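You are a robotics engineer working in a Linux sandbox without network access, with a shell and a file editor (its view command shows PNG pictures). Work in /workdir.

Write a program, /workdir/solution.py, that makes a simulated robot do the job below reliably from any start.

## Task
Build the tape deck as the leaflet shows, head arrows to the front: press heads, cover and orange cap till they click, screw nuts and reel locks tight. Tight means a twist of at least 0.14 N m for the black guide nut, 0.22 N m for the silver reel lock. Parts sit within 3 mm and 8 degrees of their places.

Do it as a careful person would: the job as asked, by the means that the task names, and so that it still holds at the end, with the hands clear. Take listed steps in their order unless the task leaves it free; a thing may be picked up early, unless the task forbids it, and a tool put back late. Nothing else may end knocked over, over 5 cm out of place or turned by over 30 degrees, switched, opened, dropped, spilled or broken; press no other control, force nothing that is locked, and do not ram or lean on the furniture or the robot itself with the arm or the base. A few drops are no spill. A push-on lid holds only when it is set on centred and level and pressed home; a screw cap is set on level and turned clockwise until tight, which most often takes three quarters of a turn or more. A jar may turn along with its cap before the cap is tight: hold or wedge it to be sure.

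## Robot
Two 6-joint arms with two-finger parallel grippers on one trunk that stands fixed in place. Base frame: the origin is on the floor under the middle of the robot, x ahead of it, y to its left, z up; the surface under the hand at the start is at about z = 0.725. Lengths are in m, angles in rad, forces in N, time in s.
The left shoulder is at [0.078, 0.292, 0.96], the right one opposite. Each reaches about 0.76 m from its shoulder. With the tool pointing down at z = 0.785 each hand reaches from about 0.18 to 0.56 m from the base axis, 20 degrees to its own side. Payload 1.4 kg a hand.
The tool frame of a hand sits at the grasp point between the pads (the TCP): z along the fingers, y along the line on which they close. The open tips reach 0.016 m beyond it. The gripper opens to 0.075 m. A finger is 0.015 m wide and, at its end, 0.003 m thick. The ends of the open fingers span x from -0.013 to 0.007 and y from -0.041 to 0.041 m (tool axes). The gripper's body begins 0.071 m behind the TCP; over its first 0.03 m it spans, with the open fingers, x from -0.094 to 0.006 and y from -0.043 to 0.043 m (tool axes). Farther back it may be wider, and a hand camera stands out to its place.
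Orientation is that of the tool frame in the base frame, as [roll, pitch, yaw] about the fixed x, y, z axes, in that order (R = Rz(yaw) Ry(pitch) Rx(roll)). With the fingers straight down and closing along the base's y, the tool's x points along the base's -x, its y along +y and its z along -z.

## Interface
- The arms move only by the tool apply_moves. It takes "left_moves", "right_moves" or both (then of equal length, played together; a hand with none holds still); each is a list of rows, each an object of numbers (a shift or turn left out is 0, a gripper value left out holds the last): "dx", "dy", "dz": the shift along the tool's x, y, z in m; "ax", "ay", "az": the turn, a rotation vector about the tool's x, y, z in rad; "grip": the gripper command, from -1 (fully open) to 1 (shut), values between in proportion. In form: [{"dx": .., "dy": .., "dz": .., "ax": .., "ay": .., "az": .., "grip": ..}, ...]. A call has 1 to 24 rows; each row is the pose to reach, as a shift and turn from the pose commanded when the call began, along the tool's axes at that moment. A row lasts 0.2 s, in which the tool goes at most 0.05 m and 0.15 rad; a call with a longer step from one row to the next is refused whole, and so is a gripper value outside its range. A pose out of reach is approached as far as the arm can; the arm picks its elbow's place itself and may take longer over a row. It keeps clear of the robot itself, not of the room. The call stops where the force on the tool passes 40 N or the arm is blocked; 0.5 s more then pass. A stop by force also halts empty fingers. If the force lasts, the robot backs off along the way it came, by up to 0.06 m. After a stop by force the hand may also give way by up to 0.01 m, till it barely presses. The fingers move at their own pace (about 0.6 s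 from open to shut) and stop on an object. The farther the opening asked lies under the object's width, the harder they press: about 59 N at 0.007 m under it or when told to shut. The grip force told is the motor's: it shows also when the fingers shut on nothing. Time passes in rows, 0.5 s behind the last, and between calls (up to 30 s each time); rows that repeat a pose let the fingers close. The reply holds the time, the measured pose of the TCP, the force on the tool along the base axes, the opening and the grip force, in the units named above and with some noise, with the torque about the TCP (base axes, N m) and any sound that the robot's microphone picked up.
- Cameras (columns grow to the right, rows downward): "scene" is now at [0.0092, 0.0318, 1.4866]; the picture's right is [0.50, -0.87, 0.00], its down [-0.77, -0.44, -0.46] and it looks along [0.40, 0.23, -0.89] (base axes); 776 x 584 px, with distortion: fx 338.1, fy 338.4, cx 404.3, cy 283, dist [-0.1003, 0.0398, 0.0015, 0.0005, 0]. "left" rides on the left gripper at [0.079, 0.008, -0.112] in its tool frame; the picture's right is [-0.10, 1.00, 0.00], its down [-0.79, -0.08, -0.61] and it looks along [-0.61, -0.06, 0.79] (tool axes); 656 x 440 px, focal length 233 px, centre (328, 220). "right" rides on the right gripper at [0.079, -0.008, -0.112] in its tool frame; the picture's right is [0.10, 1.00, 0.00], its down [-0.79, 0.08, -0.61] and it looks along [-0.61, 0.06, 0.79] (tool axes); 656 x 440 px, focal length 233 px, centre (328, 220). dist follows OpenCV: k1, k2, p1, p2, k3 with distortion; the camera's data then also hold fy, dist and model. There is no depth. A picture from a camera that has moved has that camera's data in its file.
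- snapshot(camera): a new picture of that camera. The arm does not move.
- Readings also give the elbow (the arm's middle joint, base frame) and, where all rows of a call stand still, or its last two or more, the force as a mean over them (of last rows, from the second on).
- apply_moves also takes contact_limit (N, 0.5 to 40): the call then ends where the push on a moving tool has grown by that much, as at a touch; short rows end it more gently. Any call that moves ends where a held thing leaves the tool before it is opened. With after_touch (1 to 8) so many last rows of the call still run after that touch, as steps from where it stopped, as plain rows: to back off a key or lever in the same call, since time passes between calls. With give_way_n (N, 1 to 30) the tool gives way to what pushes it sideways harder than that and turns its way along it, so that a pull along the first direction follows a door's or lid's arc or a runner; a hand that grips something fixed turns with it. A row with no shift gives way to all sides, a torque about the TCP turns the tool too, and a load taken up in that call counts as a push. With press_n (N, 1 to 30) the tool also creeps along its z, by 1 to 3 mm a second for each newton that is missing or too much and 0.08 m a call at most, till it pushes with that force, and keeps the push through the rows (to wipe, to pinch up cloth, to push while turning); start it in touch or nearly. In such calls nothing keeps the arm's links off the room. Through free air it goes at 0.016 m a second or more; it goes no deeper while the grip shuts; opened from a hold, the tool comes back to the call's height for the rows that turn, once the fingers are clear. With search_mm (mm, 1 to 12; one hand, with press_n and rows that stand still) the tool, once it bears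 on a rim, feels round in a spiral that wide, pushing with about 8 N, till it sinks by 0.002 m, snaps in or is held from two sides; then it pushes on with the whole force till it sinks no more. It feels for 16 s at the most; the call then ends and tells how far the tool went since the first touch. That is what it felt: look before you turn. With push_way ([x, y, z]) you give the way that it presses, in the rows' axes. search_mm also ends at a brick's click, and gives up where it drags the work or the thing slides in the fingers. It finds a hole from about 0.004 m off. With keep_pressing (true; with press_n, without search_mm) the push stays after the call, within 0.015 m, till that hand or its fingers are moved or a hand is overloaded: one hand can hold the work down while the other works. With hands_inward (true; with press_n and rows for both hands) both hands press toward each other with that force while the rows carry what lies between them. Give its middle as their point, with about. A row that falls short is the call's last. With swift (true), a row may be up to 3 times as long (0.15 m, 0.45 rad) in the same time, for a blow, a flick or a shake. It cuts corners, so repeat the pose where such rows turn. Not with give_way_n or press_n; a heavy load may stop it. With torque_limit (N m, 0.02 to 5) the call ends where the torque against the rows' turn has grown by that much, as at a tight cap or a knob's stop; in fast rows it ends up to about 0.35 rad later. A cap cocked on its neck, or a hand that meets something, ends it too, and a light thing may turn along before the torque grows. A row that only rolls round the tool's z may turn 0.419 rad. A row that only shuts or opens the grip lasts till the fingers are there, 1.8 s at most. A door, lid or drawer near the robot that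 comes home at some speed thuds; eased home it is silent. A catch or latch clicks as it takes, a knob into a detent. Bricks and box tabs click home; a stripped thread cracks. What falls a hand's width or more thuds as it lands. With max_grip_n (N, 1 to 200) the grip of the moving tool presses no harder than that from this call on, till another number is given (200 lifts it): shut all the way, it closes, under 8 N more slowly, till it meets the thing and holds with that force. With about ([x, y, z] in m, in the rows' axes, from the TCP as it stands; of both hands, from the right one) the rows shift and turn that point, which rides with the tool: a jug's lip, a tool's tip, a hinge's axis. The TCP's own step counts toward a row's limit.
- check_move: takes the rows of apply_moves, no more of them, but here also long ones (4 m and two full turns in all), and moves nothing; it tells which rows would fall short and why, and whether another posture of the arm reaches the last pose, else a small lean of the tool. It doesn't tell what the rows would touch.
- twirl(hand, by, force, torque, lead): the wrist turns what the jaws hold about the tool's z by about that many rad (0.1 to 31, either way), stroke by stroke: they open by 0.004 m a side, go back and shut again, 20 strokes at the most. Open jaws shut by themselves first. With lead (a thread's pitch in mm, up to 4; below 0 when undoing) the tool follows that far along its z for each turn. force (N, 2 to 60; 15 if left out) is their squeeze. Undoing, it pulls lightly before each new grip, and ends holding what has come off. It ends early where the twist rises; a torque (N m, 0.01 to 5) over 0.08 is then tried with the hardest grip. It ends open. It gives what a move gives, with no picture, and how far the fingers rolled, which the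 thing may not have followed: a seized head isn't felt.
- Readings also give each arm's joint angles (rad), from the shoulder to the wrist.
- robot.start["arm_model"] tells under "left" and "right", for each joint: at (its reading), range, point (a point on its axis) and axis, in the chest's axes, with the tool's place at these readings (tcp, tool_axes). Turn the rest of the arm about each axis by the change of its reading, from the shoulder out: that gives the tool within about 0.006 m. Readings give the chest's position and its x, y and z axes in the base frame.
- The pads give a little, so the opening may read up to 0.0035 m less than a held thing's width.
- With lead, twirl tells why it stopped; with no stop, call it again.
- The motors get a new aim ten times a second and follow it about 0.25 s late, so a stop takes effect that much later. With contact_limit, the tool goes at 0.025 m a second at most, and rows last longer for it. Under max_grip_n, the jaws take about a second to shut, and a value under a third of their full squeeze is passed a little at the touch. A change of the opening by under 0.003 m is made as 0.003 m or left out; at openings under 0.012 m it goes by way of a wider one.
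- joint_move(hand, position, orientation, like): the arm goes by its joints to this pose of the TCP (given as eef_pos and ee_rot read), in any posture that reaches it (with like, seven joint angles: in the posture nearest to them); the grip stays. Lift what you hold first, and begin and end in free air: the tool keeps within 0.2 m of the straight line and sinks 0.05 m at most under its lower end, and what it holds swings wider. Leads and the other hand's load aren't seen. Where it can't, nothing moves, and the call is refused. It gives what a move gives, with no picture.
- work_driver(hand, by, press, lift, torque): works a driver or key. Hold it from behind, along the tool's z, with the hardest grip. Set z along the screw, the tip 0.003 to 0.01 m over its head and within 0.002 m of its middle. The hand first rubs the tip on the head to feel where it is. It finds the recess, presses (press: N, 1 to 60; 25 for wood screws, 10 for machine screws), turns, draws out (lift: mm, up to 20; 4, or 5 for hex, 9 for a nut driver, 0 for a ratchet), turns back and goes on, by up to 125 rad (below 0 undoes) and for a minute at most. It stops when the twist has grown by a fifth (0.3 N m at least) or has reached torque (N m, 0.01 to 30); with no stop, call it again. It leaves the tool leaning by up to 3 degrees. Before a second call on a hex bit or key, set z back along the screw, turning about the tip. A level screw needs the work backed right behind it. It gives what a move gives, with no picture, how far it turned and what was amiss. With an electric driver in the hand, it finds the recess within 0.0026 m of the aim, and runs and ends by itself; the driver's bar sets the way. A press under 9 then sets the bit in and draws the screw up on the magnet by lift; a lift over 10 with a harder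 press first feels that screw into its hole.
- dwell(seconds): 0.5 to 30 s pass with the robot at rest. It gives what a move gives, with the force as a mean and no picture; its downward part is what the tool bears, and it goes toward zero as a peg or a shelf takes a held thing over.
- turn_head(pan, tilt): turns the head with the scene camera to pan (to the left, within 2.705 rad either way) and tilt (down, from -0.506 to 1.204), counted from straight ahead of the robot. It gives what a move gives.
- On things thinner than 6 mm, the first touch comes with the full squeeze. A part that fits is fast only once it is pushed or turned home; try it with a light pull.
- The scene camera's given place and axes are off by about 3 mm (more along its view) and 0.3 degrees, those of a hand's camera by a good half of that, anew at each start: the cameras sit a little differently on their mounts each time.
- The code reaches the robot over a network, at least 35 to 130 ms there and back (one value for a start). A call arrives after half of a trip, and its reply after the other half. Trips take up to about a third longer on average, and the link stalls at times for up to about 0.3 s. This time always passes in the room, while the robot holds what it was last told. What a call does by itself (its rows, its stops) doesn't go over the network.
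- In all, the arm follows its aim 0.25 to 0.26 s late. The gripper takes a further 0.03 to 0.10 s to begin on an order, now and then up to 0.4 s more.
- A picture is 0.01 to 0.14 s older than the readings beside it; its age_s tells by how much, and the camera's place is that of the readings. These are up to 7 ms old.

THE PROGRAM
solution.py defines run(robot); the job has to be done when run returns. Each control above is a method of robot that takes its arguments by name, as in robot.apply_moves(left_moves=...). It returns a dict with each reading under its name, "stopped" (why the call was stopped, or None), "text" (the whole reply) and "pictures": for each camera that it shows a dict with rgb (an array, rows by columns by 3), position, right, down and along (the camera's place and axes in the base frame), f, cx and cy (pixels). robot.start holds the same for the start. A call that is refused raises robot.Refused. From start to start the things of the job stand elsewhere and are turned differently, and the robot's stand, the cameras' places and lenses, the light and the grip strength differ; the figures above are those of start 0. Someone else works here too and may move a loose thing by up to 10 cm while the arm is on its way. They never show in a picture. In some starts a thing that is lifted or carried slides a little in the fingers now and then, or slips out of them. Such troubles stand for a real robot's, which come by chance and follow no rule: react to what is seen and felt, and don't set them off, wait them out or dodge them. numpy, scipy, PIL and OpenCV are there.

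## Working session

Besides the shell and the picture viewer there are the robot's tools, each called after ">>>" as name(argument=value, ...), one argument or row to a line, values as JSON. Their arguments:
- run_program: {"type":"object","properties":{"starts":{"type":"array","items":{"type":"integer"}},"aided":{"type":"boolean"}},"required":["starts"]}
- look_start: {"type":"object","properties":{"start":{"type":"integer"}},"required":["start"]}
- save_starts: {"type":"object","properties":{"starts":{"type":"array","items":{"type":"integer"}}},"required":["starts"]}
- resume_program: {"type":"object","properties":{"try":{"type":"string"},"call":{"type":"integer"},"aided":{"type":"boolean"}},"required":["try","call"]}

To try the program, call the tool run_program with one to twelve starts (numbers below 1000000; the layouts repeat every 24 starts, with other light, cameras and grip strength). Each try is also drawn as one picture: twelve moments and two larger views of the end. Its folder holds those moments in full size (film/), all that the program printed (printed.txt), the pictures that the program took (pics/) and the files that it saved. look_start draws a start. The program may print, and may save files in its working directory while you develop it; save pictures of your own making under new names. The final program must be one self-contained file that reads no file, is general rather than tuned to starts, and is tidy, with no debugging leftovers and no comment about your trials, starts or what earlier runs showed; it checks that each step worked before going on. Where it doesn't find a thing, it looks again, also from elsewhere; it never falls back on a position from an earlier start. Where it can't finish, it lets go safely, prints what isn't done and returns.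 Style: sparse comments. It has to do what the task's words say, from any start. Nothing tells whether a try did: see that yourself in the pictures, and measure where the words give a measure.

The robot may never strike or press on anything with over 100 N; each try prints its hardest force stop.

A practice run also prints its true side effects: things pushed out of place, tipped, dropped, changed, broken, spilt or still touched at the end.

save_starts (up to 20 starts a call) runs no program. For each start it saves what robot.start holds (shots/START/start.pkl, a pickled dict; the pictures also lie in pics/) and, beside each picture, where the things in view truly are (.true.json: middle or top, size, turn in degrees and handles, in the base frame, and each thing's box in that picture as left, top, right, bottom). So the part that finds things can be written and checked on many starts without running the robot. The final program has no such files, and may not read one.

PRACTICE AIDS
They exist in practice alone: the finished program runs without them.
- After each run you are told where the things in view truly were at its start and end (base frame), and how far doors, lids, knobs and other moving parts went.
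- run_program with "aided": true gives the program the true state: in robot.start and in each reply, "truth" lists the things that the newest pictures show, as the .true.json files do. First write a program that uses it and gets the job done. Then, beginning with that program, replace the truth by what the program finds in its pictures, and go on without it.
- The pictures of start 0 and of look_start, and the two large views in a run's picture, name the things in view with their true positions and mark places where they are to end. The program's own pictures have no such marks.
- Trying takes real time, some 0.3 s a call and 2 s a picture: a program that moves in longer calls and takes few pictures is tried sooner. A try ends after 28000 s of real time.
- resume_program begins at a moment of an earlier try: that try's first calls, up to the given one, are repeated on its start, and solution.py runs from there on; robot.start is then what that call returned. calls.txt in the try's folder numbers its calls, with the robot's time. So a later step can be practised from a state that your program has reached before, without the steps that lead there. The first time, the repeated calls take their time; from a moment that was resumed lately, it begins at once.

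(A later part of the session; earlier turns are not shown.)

```bash
cd /workdir; for s in 13 9 1; do grep -vE "look |moved|!! apply_moves (None|stopped in row 10)|relax" runs/010_start$s/out.txt | sed -E "s/\[\"left joints allow[^\"]*\",? ?//; s/the left tool went since the first touch/went/" | cut -c1-240 | head -62; done
```

```text
4 layout 13
15 cal [ 0.36 -0.23 -0.24 -1.39 -0.97 -1.02] [-6.05  0.62 -2.1  -0.31  0.12  0.26]
15 == 7 brass spacer cost 36.86 pitch 0.0 [ 52.85  58.04 -16.71 -39.56   0.92   1.72] [ 14.06  46.09  -9.44 -34.87   0.92   1.35]
19   at [ 0.    0.48  0.26  0.03 -0.04  0.02] [-0.1  0.1  1.5]
21   gripped 13.4 49.6
22   truth [ 1.06 -0.61 -0.2   1.03  0.  ]
24   truth-model [0.76 0.54 2.71 1.21 1.  ]
26   truth-seat [ -0.   0.  37. 139.   0.] [-0.44 -0.17 36.65 -0.27  0.33  0.16]
26   start [-0.44 -0.17 36.65 -0.27  0.33  0.16]
27   SEARCH 20.3 'went: [0.0002, -0.0002, 0.0003]'] [-0.59 -1.51 -0.45  0.14  2.5   0.36] [-1.32 -0.25  7.73]
28   truth-seat [ -2.   0.  -0. 139.   2.]
33   FINAL brass spacer [ -2.   0.  -0. 141.   0.]
33 == 9 guide roller cost 18.41 pitch 0.0 [ 30.11  35.97  26.98 -61.07   0.95  14.63] [ 13.98  45.32 -10.38 -33.05   0.95   1.22]
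37   at [12.6   4.18 -1.01  0.85 -2.68  0.27] [2.9 1.1 3.3]
39   gripped 22.4 50.3
40   truth [-0.25  0.21 -0.04 -2.93  0.  ]
42   truth-model [-1.93 -0.38  0.08 -2.36  1.  ]
44   truth-seat [  7.  -1.  25. -76.   1.] [ 6.72 -0.92 24.84  0.09 -1.8  -0.4 ]
46   start [ 6.88  1.03 24.76  0.19 -1.69 -0.15]
47   SEARCH 3.8 'went: [0.0057, 0.0017, -0.0231]', 'stopped in row 10 (left hand): the held thing left the tool; the commanded pose is now the measured one'] [13.02  1.26  1.91  0.41 -2.4  -0.29] [-0.54 -0.24  4.97]
48   truth-seat [ 65. -70.  -5.  42.  90.]
52   FINAL guide roller [ 135. -147.   -5. -138.   90.]
52 == 11 black guide nut cost 33.52 pitch 0.0 [ 39.78  63.27 -30.42 -31.05   1.06   1.46] [ 14.03  43.85 -12.04 -30.01   1.06   1.23]
56   at [-0.5  -0.52 -1.25 -0.12  0.01  0.09] [-1.4 -0.4  0.9]
58   gripped 24.4 50.0
59   truth [ 0.89 -0.38  0.67 -0.    0.  ]
61   truth-model [0.9  0.05 2.06 0.21 2.  ]
63   truth-seat [ -0.   -1.   11.5 -26.    1. ] [-0.22 -0.97 11.32 -0.06  0.11  0.11]
65   start [-0.74  0.54  9.71 -0.12  0.26 -0.23]
66   SEARCH 17.8 'went: [-0.0001, -0.0001, -0.001]'] [-1.45 -1.    4.73 -0.56  2.53 -0.23] [-1.34 -0.69  8.02]
67   truth-seat [ -2.    0.    6.5 -30.    0. ]
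70   truth-seat [ -2.    0.    6.5 -30.    0. ]
72   STROKE 0 None [-0.15, 0.0, 0.07] [-2.21  2.11  4.02] [-2.32  1.54 -5.17  1.46  0.87  1.3 ] truth [ -2.    0.    6.5 -84.    0. ] ]
75    back [25.41  9.75 -7.01  3.66 -5.41 -0.45]
79   STROKE 1 None [-0.07, 0.01, 0.05] [4.97 0.02 0.24] [ 18.08  -6.19 -14.48  -0.    -3.46   0.42] truth [  -2.     0.     6.5 -116.     0. ] ]
82    back [21.83 10.87 -7.9   3.59 -4.55 -0.23]
86   STROKE 2 None [-0.03, 0.02, 0.06] [ 6.21  0.09 -0.31] [ 18.17  -5.78 -13.78   0.3   -3.51   0.18] truth [  -2.     0.     5.5 -166.     0. ] ]
89    back [20.86 10.17 -8.63  3.51 -4.36 -0.34]
93   STROKE 3 None [-0.03, 0.07, 0.08] [ 6.11  0.25 -0.01] [ 18.09  -5.86 -13.7    0.37  -3.58   0.41] truth [ -2.    0.    5.5 153.    0. ] ]
96    back [21.53 10.51 -8.17  3.77 -4.63 -0.25]
100   STROKE 4 None [-0.05, 0.05, 0.03] [3.88 0.24 0.41] [ 18.76  -5.61 -14.06   0.42  -3.86   0.52] truth [-2.   0.   5.5 90.   0. ] ]
103    back [23.08  9.84 -7.42  3.47 -5.09 -0.28]
107   STROKE 5 None [-0.07, 0.03, 0.08] [ 4.58  0.11 -0.38] [ 18.1   -6.2  -14.54   0.16  -3.44   0.57] truth [-2.   0.   5.5 41.   0. ] ]
110    back [21.81  9.84 -8.19  3.88 -4.57 -0.36]
114   STROKE 6 None [-0.01, -0.05, 0.08] [ 2.72 -0.16 -0.03] [ 18.93  -5.55 -14.01   0.14  -3.65   0.28] truth [-2.   0.   5.5 -5.   0. ] ]
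117    back [22.39  9.82 -8.4   3.56 -4.46 -0.24]
121   STROKE 7 None [-0.03, 0.06, 0.11] [ 7.09  0.33 -0.07] [ 18.5   -5.7  -13.83   0.29  -3.62   0.57] truth [ -2.    0.    5.5 -57.    0. ] ]
124    back [21.15  9.95 -8.28  3.46 -4.72 -0.04]
128   STROKE 8 None [-0.07, 0.0, 0.04] [6.54 0.82 0.37] [ 19.46  -5.27 -13.82   0.5   -3.81   0.28] truth [  -2.     0.     5.5 -116.     0. ] ]
131    back [22.67  9.42 -7.95  3.38 -4.76 -0.16]
135   STROKE 9 None [-0.04, 0.04, 0.01] [6.28 0.48 0.14] [ 18.18  -5.91 -14.44   0.27  -3.54   0.5 ] truth [  -2.     0.     4.5 -163.     0. ] ]
138    back [21.27  9.58 -8.49  3.35 -4.5  -0.15]
142   STROKE 10 None [0.03, 0.0, 0.05] [ 5.46  0.23 -0.01] [ 18.59  -6.05 -14.11   0.25  -3.75   0.27] truth [ -2.    0.    4.5 150.    0. ] ]
145    back [22.66  9.55 -7.95  3.14 -4.73 -0.11]
149   STROKE 11 None [0.03, -0.02, 0.08] [ 5.34  0.36 -0.28] [ 18.78  -4.77 -13.7    0.33  -3.82   0.27] truth [ -2.    0.    4.5 100.    0. ] ]
152    back [20.67  9.69 -8.07  3.21 -4.52 -0.27]
156   STROKE 12 None [-0.03, 0.03, 0.01] [ 5.9   0.75 -0.49] [ 19.38  -5.14 -14.08   0.42  -3.89   0.26] truth [-2.   0.   4.5 43.   0. ] ]
159    back [21.31  9.43 -8.18  3.8  -4.37 -0.26]
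163   STROKE 13 None [0.02, 0.0, 0.04] [ 2.13  0.09 -0.22] [ 19.31  -5.06 -13.05   0.47  -4.09   0.38] truth [ -2.    0.    4.5 -21.    0. ] ]
166    back [21.63  9.43 -7.91  3.45 -4.68 -0.28]
170   FINAL black guide nut [ -2.    0.    4.5 -84.    0. ]
3 layout 9
14 cal [-0.07 -0.25 -0.93 -1.87  0.16  1.73] [-11.64   0.55   0.37  -0.09  -1.37  -1.4 ]
14 == 13 full silver reel cost 55.36 pitch 35.0 [ 27.31  72.79 -46.29 -58.47   0.06  -1.25] [ 11.4   39.34   2.54 -73.85  -0.08  -1.44]
18   at [ 3.4   2.25  5.58  0.5  -0.81 -0.1 ] [1.4 0.6 3.4]
20   gripped 35.4 53.1
21   truth [ 0.43  0.04 -0.47  0.13  0.  ]
22    !! apply_moves stopped in row 5 (left hand): the held thing left the tool; the commanded pose is now the measured one {'stopped in row 5 (left hand)': 'the held thing left the tool; the commanded pose is now the measured one'}
23   truth-model [ -5.69  -3.27 -64.6    0.05   0.  ]
23 LOST
24 == 15 silver reel lock cost 41.69 pitch 20.0 [ 40.06  61.29 -25.51 -52.73   0.15  -0.88] [ 11.45  51.55 -26.81 -41.7   -0.05  -1.42]
28   at [-0.58  0.24  4.48 -0.04  0.17  0.  ] [-1.3  0.4  4.4]
30   gripped 30.3 53.0
31   truth [ 1.02 -0.52 -0.11  0.08  0.  ]
33   truth-model [ 3.45  2.01  3.6  -0.78  1.  ]
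35   truth-seat [ -2.   0.   9. -30.   1.] [-1.36  0.03  8.72 -0.2   0.56 -0.06]
37   start [-0.58  0.29 11.01 -0.04  0.12 -0.02]
38   SEARCH 18.3 'went: [0.0004, -0.0001, 0.0001]'] [ 3.26 -0.67  7.88  2.02 -5.99  0.06] [-0.15 -0.1   7.58]
39   truth-seat [  4.   0.  10. -29.   6.]
42   truth-seat [  2.  -2.  10. -29.   5.]
44   STROKE 0 None [0.04, -0.08, 0.06] [-7.13 -2.41  4.92] [ 0.66 -3.78 -0.66 -0.42  0.01  0.23] truth [  2.  -6.   9. -70.   0.] ]
46    back [-13.43  -4.89 -19.61  -1.49   4.06  -0.18]
49   STROKE 1 None [0.18, -0.05, 0.16] [-4.21 -0.47  0.69] [-10.6    3.13 -19.93   0.71   3.15   1.85] truth [ 22. -39. -28. -48. 157.] ]
51    back [11.5   5.3   6.17  1.28 -2.96  0.06]
54   STROKE 2 None [0.03, 0.07, 0.04] [-4.75 -2.1   6.45] [11.63 -5.54  5.42 -0.41 -3.12 -0.04] truth [ 22. -39. -28. -48. 157.] ]
56    back [-13.13  -0.98   6.18  -0.88   2.59  -0.46]
59   STROKE 3 None [0.09, -0.08, 0.23] [-5.99 -0.99  8.2 ] [-6.8   1.46  5.34  0.53  0.94  2.22] truth [ 22. -39. -28. -48. 157.] ]
61    back [12.51  1.99  6.39  0.99 -3.1  -0.16]
64   STROKE 4 None [0.01, -0.01, 0.06] [-4.98 -2.53  6.1 ] [10.32 -4.75  5.74 -0.57 -2.71  0.01] truth [ 26. -40. -34. -45. 180.] ]
66    back [-10.62   1.96  11.89  -0.32   1.77  -0.08]
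69   STROKE 5 None [-0.07, -0.07, 0.18] [-7.69 -1.65 10.47] [-4.6   0.15 11.26  0.12  0.3   2.12] truth [ 26. -40. -34. -46. 180.] ]
71    back [16.    0.94 12.66  0.82 -3.75 -0.5 ]
74   STROKE 6 None [0.1, 0.02, 0.02] [-1.44 -1.55  8.41] [12.24 -5.7  11.41 -0.59 -3.38  0.24] truth [ 37. -36. -34. -47. 180.] ]
76    back [-10.33   1.11  11.73  -0.54   1.52  -0.18]
78    !! apply_moves stopped in row 4 (left hand): the torque grew by the amount asked; the commanded pose is now the measured one {'stopped in row 4 (left hand)': 'the torque grew by the amount asked; the commanded pose is now the measured
79   STROKE 7 stopped in row 4 (left hand): the torque grew by the amount asked; the commanded pose is now the measured one [0.06, 0.38, 0.02] [2.5 0.1 0.8] [-4.16 -6.48 12.43  0.22  0.2  65.64] truth [ 37. -36. -34. -47. 180.] 'stopped in 
80    more [-0.04, -0.16, 0.22] [-0.09 -0.46 -0.51 -0.13  0.   -1.62] [2.6  0.55 0.29] ]
81    more [0.07, 0.19, 0.21] [-0.34  0.08 -0.36 -0.07 -0.11 -4.48] [8.96 0.75 0.61] ]
82    more [-0.11, -0.1, 0.18] [-0.7   1.24  0.1  -0.04 -0.24 -7.81] [ 0.95 -0.1   0.07] ]
83    more [-0.04, 0.09, -0.05] [ -0.56  -0.08   0.26   0.    -0.08 -11.21] [-0.65 -0.45 -0.8 ] ]
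84    truth [ 37. -36. -34. -47. 180.]
87   FINAL silver reel lock [ 37. -36. -34. -47. 180.]
3 layout 1
14 cal [-0.06 -0.13 -0.4  -1.95 -0.36 -0.98] [-8.91  2.3  -4.    0.21  0.54  0.8 ]
14 == 14 empty gold reel cost 58.0 pitch 40.0 [-30.53  68.6  -37.59 -67.38  11.12  14.05] [-12.8   36.01   8.95 -82.57   0.38   0.97]
17   at [-0.2   0.64 -0.57  0.14 -0.13  0.16] [-0.6  0.8  1.1]
19   gripped 34.1 53.8
20   truth [-0.37 -0.53  0.2   0.01  0.  ]
22   truth-model [ 0.29 -1.65  1.34  0.47  2.  ]
24   truth-seat [-0.  0. 39.  1.  0.] [ 0.01 -0.12 38.44 -0.01 -0.21  0.12]
26   start [-1.12 -0.76 32.49  0.02  0.11 -0.2 ]
27   SEARCH 5.5 'went: [-0.0003, -0.0001, -0.0291]', 'stopped in row 10 (left hand): it sank and bears again, or is held from two sides; the commanded pose is now the measured one'] [-1.97 -0.54  0.05 -0.25  0.89 -0.53] [-2.21  0.2   5.09]
28   truth-seat [-2.  0.  1. -0.  1.]
32   FINAL empty gold reel [-2.  0.  0. -0.  0.]
32 == 16 silver reel lock cost 51.04 pitch 20.0 [-41.08  62.62 -29.81 -50.24   0.12   0.65] [-12.69  51.39 -28.12 -40.7    0.29   1.13]
35   at [ 0.31  0.33 -0.65  0.03  0.06  0.21] [-1.1  0.4  1.8]
37   gripped 30.4 54.7
38   truth [-0.23 -0.44  0.12  0.01  0.  ]
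40   truth-model [ 0.06 -1.22 -0.56  2.07  2.  ]
42   truth-seat [-0. -2. 16. 31.  1.] [-0.66 -1.34 15.9  -0.18 -0.44  0.06]
44   start [ 0.35 -0.04 10.71 -0.08  0.12 -0.22]
45   SEARCH 17.9 'went: [0.0014, -0.0004, 0.0]'] [ 2.19 -3.38  7.64 -0.57 -4.36 -0.41] [-0.54  0.03  7.79]
46   truth-seat [ 5. -1. 10. 31.  3.]
49   truth-seat [ 3. -2. 10. 31.  2.]
51   STROKE 0 None [0.08, -0.12, 0.05] [-7.02  1.01  4.61] [ 1.21 -5.59 -2.5  -0.67 -0.39  0.33] truth [ 1. -8.  9. -8.  2.] ]
53    back [-12.44  -1.47 -18.87  -0.5    3.72  -0.08]
57   STROKE 1 None [0.06, -0.06, 0.06] [-5.96  1.15  1.35] [-22.2    0.48 -22.46   0.94   5.91   0.61] truth [ 15. -32. -12. -24.   0.] ]
59    back [-15.99 -21.51  -4.82  -3.28   3.28  -1.51]
62   STROKE 2 None [0.01, -0.02, 0.03] [-10.84   0.5    6.39] [-25.1   -7.44  -6.09  -0.93   5.76   0.66] truth [ 13. -31. -12. -35.   0.] ]
64    back [-10.82 -34.73  -3.42  -5.85   2.14  -2.54]
67   STROKE 3 None [-0.06, -0.03, 0.03] [-11.66  -0.18   5.31] [-17.8  -17.06  -5.62  -2.67   4.01  -0.5 ] truth [ 15. -30. -12. -32.   0.] ]
69    back [ -2.3  -39.43  -2.45  -6.81   0.02  -2.49]
72   STROKE 4 None [0.08, 0.0, 0.04] [-0.04 -2.78  5.52] [ -8.25 -20.18  -5.21  -3.01   1.76  -0.77] truth [ 22. -24. -12. -41.   0.] ]
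74    back [  3.25 -39.35  -2.38  -6.69  -1.33  -2.73]
77   STROKE 5 None [0.02, -0.12, 0.08] [-9.92 -1.41  4.36] [ -6.39 -21.21  -5.38  -3.07   1.38  -0.71] truth [ 26. -21. -12. -41.   0.] ]
79    back [  8.72 -38.42  -1.71  -6.5   -2.28  -2.36]
82   STROKE 6 None [0.05, -0.14, 0.07] [-1.69 -2.53  4.58] [ -3.89 -22.01  -5.    -3.17   0.62  -0.96] truth [ 29. -16. -12. -58.   0.] ]
84    back [ 10.63 -37.3   -2.01  -6.44  -2.84  -2.33]
87   STROKE 7 None [0.04, -0.08, 0.03] [-8.1  -1.62  4.43] [ -3.3  -22.41  -5.3   -3.28   0.59  -1.15] truth [ 31. -13. -12. -62.   0.] ]
89    back [ 10.94 -37.47  -2.14  -6.29  -2.81  -2.17]
92   STROKE 8 None [0.06, -0.1, 0.05] [-3.3  -2.25  4.43] [ -2.98 -22.57  -4.76  -3.26   0.35  -0.97] truth [ 31. -13. -12. -63.   0.] ]
94    back [ 11.64 -37.04  -2.14  -6.49  -2.79  -2.06]
97   STROKE 9 None [0.04, 0.01, 0.06] [-5.22 -2.66  3.97] [ -2.58 -22.65  -5.    -3.49   0.57  -1.33] truth [ 31. -14. -12. -63.   0.] ]
99    back [ 11.87 -36.88  -1.95  -6.24  -3.03  -2.15]
102   STROKE 10 None [0.05, -0.13, 0.02] [-6.95 -2.02  3.65] [ -2.55 -22.78  -5.04  -3.61   0.15  -1.14] truth [ 30. -14. -12. -64.   0.] ]
104    back [ 12.16 -37.19  -2.02  -6.28  -3.19  -1.96]
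107   STROKE 11 None [0.05, -0.11, 0.03] [-7.28 -1.79  3.65] [ -1.86 -22.88  -5.13  -3.62   0.15  -0.85] truth [ 33. -10. -12. -70.   0.] ]
109    back [ 11.87 -36.97  -1.85  -6.39  -2.98  -2.19]
112   STROKE 12 None [0.05, -0.05, 0.05] [-3.5  -2.9   3.87] [ -1.96 -22.79  -4.94  -3.46   0.14  -1.03] truth [ 32. -11. -12. -72.   0.] ]
114    back [ 12.96 -36.56  -1.35  -6.38  -2.98  -2.19]
117   STROKE 13 None [-0.01, -0.07, 0.06] [-8.12 -1.48  3.29] [ -1.07 -23.29  -5.03  -3.54   0.07  -1.21] truth [ 32. -11. -12. -72.   0.] ]
119    back [ 13.76 -35.87  -1.88  -6.19  -3.47  -1.88]
123   FINAL silver reel lock [  18.  -29.  -12. -111.    0.]
```

```bash
cd /workdir && ls -la . src dev runs && cat build.sh && cat src/10_base.py src/20_models.py
```

```text
.:
total 700236
drwxr-xr-x  9 agent agent      4096 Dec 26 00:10 .
drwxr-xr-x 22 root  root       4096 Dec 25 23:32 ..
-rw-r--r--  1 agent agent 157040764 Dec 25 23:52 V7.pkl
-rwxr-xr-x  1 agent agent       215 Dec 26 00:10 build.sh
-rw-r--r--  1 agent agent    104608 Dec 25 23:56 cal.pkl
-rw-r--r--  1 agent agent       999 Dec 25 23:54 calib_data.py
-rw-r--r--  1 agent agent     27096 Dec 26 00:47 core.py
drwxr-xr-x  2 agent agent      4096 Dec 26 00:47 dev
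-rw-r--r--  1 agent agent      8576 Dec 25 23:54 dm.py
-rw-r--r--  1 agent agent       655 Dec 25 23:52 dm2.py
-rw-r--r--  1 agent agent       602 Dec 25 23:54 dm3.py
-rw-r--r--  1 agent agent       439 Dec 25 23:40 geo.py
-rw-r--r--  1 agent agent      1971 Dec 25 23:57 kfit.py
-rw-r--r--  1 agent agent      2297 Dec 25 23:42 kin.py
-rw-r--r--  1 agent agent 249420302 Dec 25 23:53 model.pkl
-rw-r--r--  1 agent agent 240182801 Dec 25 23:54 model2.pkl
-rw-r--r--  1 agent agent       618 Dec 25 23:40 mont.py
-rw-r--r--  1 agent agent      2015 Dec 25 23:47 ortho.py
drwxr-xr-x  2 agent agent      4096 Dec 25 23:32 pics
drwxr-xr-x 18 agent agent      4096 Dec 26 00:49 runs
-rw-r--r--  1 agent agent      5133 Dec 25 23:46 sfm.py
-rw-r--r--  1 agent agent  35055717 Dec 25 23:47 sfm7.pkl
-rw-r--r--  1 agent agent  35034497 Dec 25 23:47 sfm7b.pkl
drwxr-xr-x 26 agent agent      4096 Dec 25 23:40 shots
-rw-r--r--  1 agent agent     42177 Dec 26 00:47 solution.py
drwxr-xr-x  2 agent agent      4096 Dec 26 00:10 src
drwxr-xr-x  3 agent agent      4096 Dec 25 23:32 start0
-rw-r--r--  1 agent agent       903 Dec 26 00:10 t1.py
-rw-r--r--  1 agent agent       560 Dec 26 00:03 t2.py
-rw-r--r--  1 agent agent       706 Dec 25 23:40 tab.py
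drwxr-xr-x  2 agent agent      4096 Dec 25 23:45 v

dev:
total 48
drwxr-xr-x 2 agent agent  4096 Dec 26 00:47 .
drwxr-xr-x 9 agent agent  4096 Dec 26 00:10 ..
-rw-r--r-- 1 agent agent  1073 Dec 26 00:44 dyn.py
-rw-r--r-- 1 agent agent  9471 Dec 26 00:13 exp1.py
-rw-r--r-- 1 agent agent 12244 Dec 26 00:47 exp2.py
-rw-r--r-- 1 agent agent  2255 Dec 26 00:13 fake.py
-rw-r--r-- 1 agent agent   996 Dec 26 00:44 lg.py
-rw-r--r-- 1 agent agent  2837 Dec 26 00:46 rec.py

runs:
total 72
drwxr-xr-x 18 agent agent 4096 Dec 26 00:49 .
drwxr-xr-x  9 agent agent 4096 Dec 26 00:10 ..
drwxr-xr-x  3 agent agent 4096 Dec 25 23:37 002_start1
drwxr-xr-x  4 agent agent 4096 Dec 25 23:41 004_start0
drwxr-xr-x  4 agent agent 4096 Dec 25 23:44 005_start7
drwxr-xr-x  4 agent agent 4096 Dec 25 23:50 006_start0
drwxr-xr-x  4 agent agent 4096 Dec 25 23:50 006_start12
drwxr-xr-x  4 agent agent 4096 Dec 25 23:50 006_start7
drwxr-xr-x  4 agent agent 4096 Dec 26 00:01 007_start7
drwxr-xr-x  4 agent agent 4096 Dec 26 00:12 008_start7
drwxr-xr-x  4 agent agent 4096 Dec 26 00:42 009_start7
drwxr-xr-x  4 agent agent 4096 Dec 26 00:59 010_start0
drwxr-xr-x  4 agent agent 4096 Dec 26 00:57 010_start1
drwxr-xr-x  4 agent agent 4096 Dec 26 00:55 010_start10
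drwxr-xr-x  4 agent agent 4096 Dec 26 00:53 010_start12
drwxr-xr-x  4 agent agent 4096 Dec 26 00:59 010_start13
drwxr-xr-x  4 agent agent 4096 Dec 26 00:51 010_start19
drwxr-xr-x  4 agent agent 4096 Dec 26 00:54 010_start9

src:
total 40
drwxr-xr-x 2 agent agent 4096 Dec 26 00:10 .
drwxr-xr-x 9 agent agent 4096 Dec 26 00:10 ..
-rw-r--r-- 1 agent agent 3464 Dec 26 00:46 10_base.py
-rw-r--r-- 1 agent agent 8011 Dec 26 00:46 20_models.py
-rw-r--r-- 1 agent agent 5971 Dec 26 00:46 30_vision.py
-rw-r--r-- 1 agent agent 9650 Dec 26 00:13 40_arm.py
#!/bin/bash
cd /workdir; cat src/[0-9]*.py > core.py
if [ -n "$1" ]; then cat core.py dev/rec.py dev/$1.py > solution.py; else cp core.py solution.py; fi
python -c "import ast;ast.parse(open('solution.py').read())"
"""Builds the tape deck. Lengths are in mm, angles in rad, poses are 4x4 matrices in the base frame."""
import cv2
import numpy as np
from scipy.ndimage import gaussian_filter1d
from scipy.spatial import ConvexHull
from scipy.spatial.transform import Rotation

DEG = np.pi / 180
UP = np.array([0., 0., 1.])
TABLE_Z, BOARD_Z, DECK_Z = 725., 737., 787.


class Trouble(Exception):
    pass


# ---------------------------------------------------------------- geometry

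def frame(at=(0, 0, 0), turn=(0, 0, 0)):
    T = np.eye(4)
    T[:3, :3] = cv2.Rodrigues(np.array(turn, float))[0]
    T[:3, 3] = at
    return T


def spin(angle, at=(0, 0, 0)):
    return frame(at, (0, 0, angle))


def inv(T):
    return np.linalg.inv(T)


def put(T, points):
    return np.asarray(points, float) @ T[:3, :3].T + T[:3, 3]


def twist(A, B):
    """Shift and turn from pose A to pose B, in the axes they are given in."""
    return np.r_[B[:3, 3] - A[:3, 3], Rotation.from_matrix(B[:3, :3] @ A[:3, :3].T).as_rotvec()]


def nudge(T, step):
    moved = frame(T[:3, 3] + step[:3], step[3:])
    moved[:3, :3] = moved[:3, :3] @ T[:3, :3]
    return moved


def lift(T, height):
    return frame((0, 0, height)) @ T


def swing(T, centre, turn):
    return frame(centre, turn) @ frame(-np.asarray(centre)) @ T


def norm(v):
    return np.linalg.norm(v, axis=-1)


def wrap(angle):
    return (angle + np.pi) % (2 * np.pi) - np.pi


def yaw_of(T):
    return np.arctan2(T[1, 0], T[0, 0])


def tilt_of(T):
    return np.arccos(np.clip(T[2, 2], -1, 1))


def circle(n):
    a = (np.arange(n) + .5) * 2 * np.pi / n
    return np.c_[np.cos(a), np.sin(a), np.zeros(n)]


def corners(xs, ys, zs):
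    return np.array([(x, y, z) for x in xs for y in ys for z in zs], float)


class Solids:
    """Convex pieces, as bounding planes and as points on their edges."""
    FACES = 20

    def __init__(self, planes=None, points=None):
        self.planes = np.zeros((0, self.FACES, 4)) if planes is None else planes
        self.points = np.zeros((0, 3)) if points is None else points

    @classmethod
    def hull(cls, points):
        points = np.asarray(points, float)
        planes = np.unique(ConvexHull(points).equations.round(4), axis=0)
        on = np.abs(points @ planes[:, :3].T + planes[:, 3]) < .05
        outline = [points]
        for i, j in zip(*np.nonzero(np.triu(on.astype(int) @ on.T >= 2, 1))):
            outline.append(np.linspace(points[i], points[j], int(norm(points[i] - points[j]) / 14) + 2)[1:-1])
        return cls(np.resize(planes, (1, cls.FACES, 4)), np.vstack(outline))

    def __add__(self, other):
        return Solids(np.concatenate([self.planes, other.planes]), np.vstack([self.points, other.points]))

    def at(self, T):
        return Solids(self.planes @ inv(T), put(T, self.points))

    def distance(self, points):
        if not len(self.planes) or not len(points):
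            return np.inf
        return (self.planes[..., :3] @ points.T + self.planes[..., 3:]).max(1).min()

    def clearance(self, other):
        return min(self.distance(other.points), other.distance(self.points))

    def hides(self, eye, points, margin):
        start = (self.planes[..., :3] @ eye + self.planes[..., 3] - margin)[..., None]
        slope = self.planes[..., :3] @ (points - eye).T + 1e-9
        cut = -start / slope
        enter = np.where(slope < 0, cut, 0).max(1)
        return (enter < np.minimum(np.where(slope > 0, cut, 1).min(1), 1)).any(0)


# ---------------------------------------------------------------- shapes

# How the colour changes across an edge, from its outer to its inner side.
ANY = np.zeros(3)
BRIGHT = np.array([.3, .5, .2])
DARK = -BRIGHT
WARM = np.array([1., 0., -1.])
RED = np.array([1., -1., 0.])


class Shape:
    """Solids, and the edges by which a camera finds them (rows: point, tangent, outward, tint, spread)."""

    def __init__(self):
        self.solids = Solids()
        self.edges = np.zeros((0, 13))
        self.drums = []
        self.words = []

    @staticmethod
    def rows(points, tangent, out, tint, spread):
        n = len(points)
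        return np.column_stack([points] + [np.broadcast_to(v, (n, 3)) for v in (tangent, out, tint)]
                               + [np.full(n, spread)])

    @classmethod
    def stretch(cls, a, b, out, tint, spread, n):
        a, b = np.array(a, float), np.array(b, float)
        return cls.rows(a + (np.arange(n)[:, None] + .5) / n * (b - a), (b - a) / norm(b - a), out, tint, spread)

    def line(self, a, b, out, tint, n, spread=1.):
        self.edges = np.vstack([self.edges, self.stretch(a, b, out, tint, spread, n)])

    def outline(self, points, z, tint, step, spread=1.):
        """A closed polygon, counter-clockwise."""
        points = np.c_[points, np.full(len(points), z)]
        for a, b in zip(points, np.roll(points, -1, 0)):
            along = (b - a) / norm(b - a)
            self.line(a + along, b - along, np.cross(along, UP), tint, max(1, round(norm(b - a) / step)), spread)

    def ring(self, r, z, tint, at=(0, 0), n=32, spread=1.):
        out = circle(n)
        self.edges = np.vstack([self.edges, self.rows(r * out + (*at, z), np.cross(UP, out), out, tint, spread)])

    def drum(self, r, low, high, sides=None, at=(0, 0)):
        self.solids += Solids.hull(np.vstack([r * circle(16) + (*at, z) for z in (low, high)]))
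        if sides is not None:
            self.drums.append((np.array([*at, 0.]), r, low, high, sides))

    def block(self, xs, ys, zs):
        self.solids += Solids.hull(corners(xs, ys, zs))

    def seen_from(self, eye):
        edges = [self.edges]
        for centre, r, low, high, tint in self.drums:
            d = (eye - centre)[:2]
            if norm(d) > max(1.2 * r, .25 * (eye[2] - high)):
                for side in (1, -1):
                    a = np.arctan2(d[1], d[0]) + side * np.arccos(r / norm(d))
                    out = np.array([np.cos(a), np.sin(a), 0])
                    foot = centre + r * out
                    edges.append(self.stretch(foot + (low + 1.5) * UP, foot + (high - 1.5) * UP, out, tint, 1.3,
                                              max(2, round((high - low) / 3.5))))
        return np.vstack(edges)


def rectangle(x0, x1, y0, y1):
    return [(x0, y0), (x1, y0), (x1, y1), (x0, y1)]


# Places on the deck: x to the right and y to the back as seen from its front, z up from its top.
PEGS = [(-60, -68), (-30, -68), (0, -68)]
COVER_PINS = [(-79, -68), (19, -68)]
CAPSTAN, PINCH_PIN = (56, -56), (64, -84)
POSTS = [(-130, -70), (130, -70)]
SPINDLES = [(-83, 47), (83, 47)]
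PAINT = .7


def deck_shape():
    s = Shape()
    s.block((-173, 173), (-122, 120.4), (BOARD_Z - DECK_Z, PAINT))
    s.line((-160, -113.2, PAINT), (160, -113.2, PAINT), (0, -1, 0), WARM, 40)
    s.line((-160, -109, PAINT), (160, -109, PAINT), (0, 1, 0), WARM, 40)
    s.line((-160, 120.4, PAINT), (160, 120.4, PAINT), (0, 1, 0), ANY, 30, 1.5)
    for side in (1, -1):
        s.line((165 * side, -105, PAINT), (165 * side, 115, PAINT), (-side, 0, 0), WARM, 30, 1.5)
    for at in SPINDLES:
        s.drum(29.8, 0, 11.7, at=at)
        s.ring(29.8, PAINT, DARK, at, 36)
        s.ring(29.8, 11.7, DARK, at, 36)
        s.drum(3.8, 12, 44, ANY, at)
    for at in POSTS:
        s.drum(2.9, 0, 35, ANY, at)
    s.block((-85.6, 25.8), (-86.8, -49.2), (0, 6))
    s.outline(rectangle(-85.6, 25.8, -86.8, -49.2), 6, BRIGHT, 5, 1.5)
    for x, y in PEGS:
        s.block((x - 4.9, x + 4.9), (y - 5.9, y + 5.9), (6, 12.2))
        s.outline(rectangle(x - 4.9, x + 4.9, y - 5.9, y + 5.9), 12.2, ANY, 3.5)
    for at in COVER_PINS:
        s.drum(2.45, 6, 15, ANY, at)
    s.drum(9.7, 0, 6, at=CAPSTAN)
    s.ring(9.7, 5.9, WARM, CAPSTAN, 20)
    s.drum(2.9, 6, 30, ANY, CAPSTAN)
    s.block((57, 102), (-90, -76), (0, 7))
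    s.drum(2.9, 7, 32, ANY, PINCH_PIN)
    # lettering: its centre of brightness and half size
    s.words = [(-96.25, -26.7, 18, 7), (99.6, -26.9, 21, 7), (-60, -95.9, 15, 6.5), (-30.75, -95.8, 11, 6.5),
               (-.7, -95.8, 13, 6.5), (1.4, 105.8, 21, 9)]
    return s


DECK = deck_shape()

FINGER = [(-7.5, 0, 16), (7, 0, 16), (-7.5, 3, 16), (7, 3, 16), (7, 0, -57), (7, 20, -57), (7, 20, -48),
          (-55, 0, -32), (-78, 0, -45), (-78, 0, -57), (-78, 20, -57), (-78, 20, -48)]
FINGERS = [Solids.hull(np.array(FINGER) * (1, side, 1)) for side in (1, -1)]
PALM = Solids.hull(corners((-94, 6), (-46, 46), (-100, -57))) + Solids.hull(corners((-74, -14), (-30, 30), (-240, -100)))
CAMERA_BOX = Solids.hull(corners((0, 98), (-22, 22), (-135, -105)))


def gripper(opening):
    return FINGERS[0].at(frame((0, opening / 2, 0))) + FINGERS[1].at(frame((0, -opening / 2, 0))) + PALM


def round_shape(r, height, tint=ANY, hole=None):
    s = Shape()
    s.drum(r, 0, height, tint)
    s.ring(r, 0, tint)
    s.ring(r, height, tint)
    if hole:
        s.ring(hole, height, DARK, n=16)
    return s


def reel_shape():
    s = Shape()
    s.drum(63.5, 0, 10)
    s.ring(63.5, 10, ANY, n=80)
    s.drum(18, 10, 22, DARK)
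    s.ring(18, 10, DARK)
    s.ring(18, 22, DARK)
    return s


def box_shape(a, b, height):
    s = Shape()
    s.block((-a, a), (-b, b), (0, height))
    s.outline(rectangle(-a, a, -b, b), height, ANY, 3)
    return s


class Kind:
    """A sort of part. Its frame lies in the middle of its foot, with the deck's axes once it is in place."""

    def __init__(self, name, shape, width, height, tips, turns=None):
        self.name, self.shape, self.width, self.height = name, shape, width, height
        self.tips = tips    # how far above the foot the fingertips stay
        self.turns = turns  # the headings it can be gripped from; any if it is round


ERASE, RECORD, PLAYBACK = (Kind(name, box_shape(9, 11, 21), 18, 21, 9, (90, -90))
                           for name in ("black erase head", "red record head", "green playback head"))
COVER = Kind("head cover", box_shape(55, 18, 28), 36, 28, 15, (0, 180))
SLEEVE = Kind("capstan sleeve", round_shape(6, 22, ANY, 3.5), 12, 22, 8)
PINCH = Kind("rubber pinch roller", round_shape(14, 14, DARK), 28, 14, 3)
CAP = Kind("orange roller cap", round_shape(10, 12, RED), 20, 12, 3)
SPACER = Kind("brass spacer", round_shape(7, 10, ANY, 3.5), 14, 10, 2)
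ROLLER = Kind("guide roller", round_shape(13, 16, ANY, 3.7), 26, 16, 1.5)
NUT = Kind("black guide nut", round_shape(13, 13, DARK), 26, 13, 3)
SILVER_REEL, GOLD_REEL = (Kind(name, reel_shape(), 36, 22, 12.5) for name in ("full silver reel", "empty gold reel"))
LOCK = Kind("silver reel lock", round_shape(16, 14), 32, 14, 3)


class Step:
    """A part's place on the deck: its foot's height there, and the top of the pin that takes it."""

    def __init__(self, kind, at, seat, pin, fixing=None, torque=0):
        self.kind, self.seat, self.pin, self.fixing, self.torque = kind, frame((*at, seat)), pin - seat, fixing, torque


LEAFLET = ([Step(kind, at, 6, 12, "click") for kind, at in zip((ERASE, RECORD, PLAYBACK), PEGS)]
           + [Step(COVER, np.mean(COVER_PINS, 0), 6, 15, "click"),
              Step(SLEEVE, CAPSTAN, 6, 30), Step(PINCH, PINCH_PIN, 8, 32), Step(CAP, PINCH_PIN, 23, 32, "click")]
           + [Step(SPACER, at, 0, 35) for at in POSTS] + [Step(ROLLER, at, 10, 35) for at in POSTS]
           + [Step(NUT, at, 26, 35, "screw", .14) for at in POSTS]
           + [Step(kind, at, 12, 44) for kind, at in zip((SILVER_REEL, GOLD_REEL), SPINDLES)]
           + [Step(LOCK, at, 34, 44, "screw", .22) for at in SPINDLES])
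```

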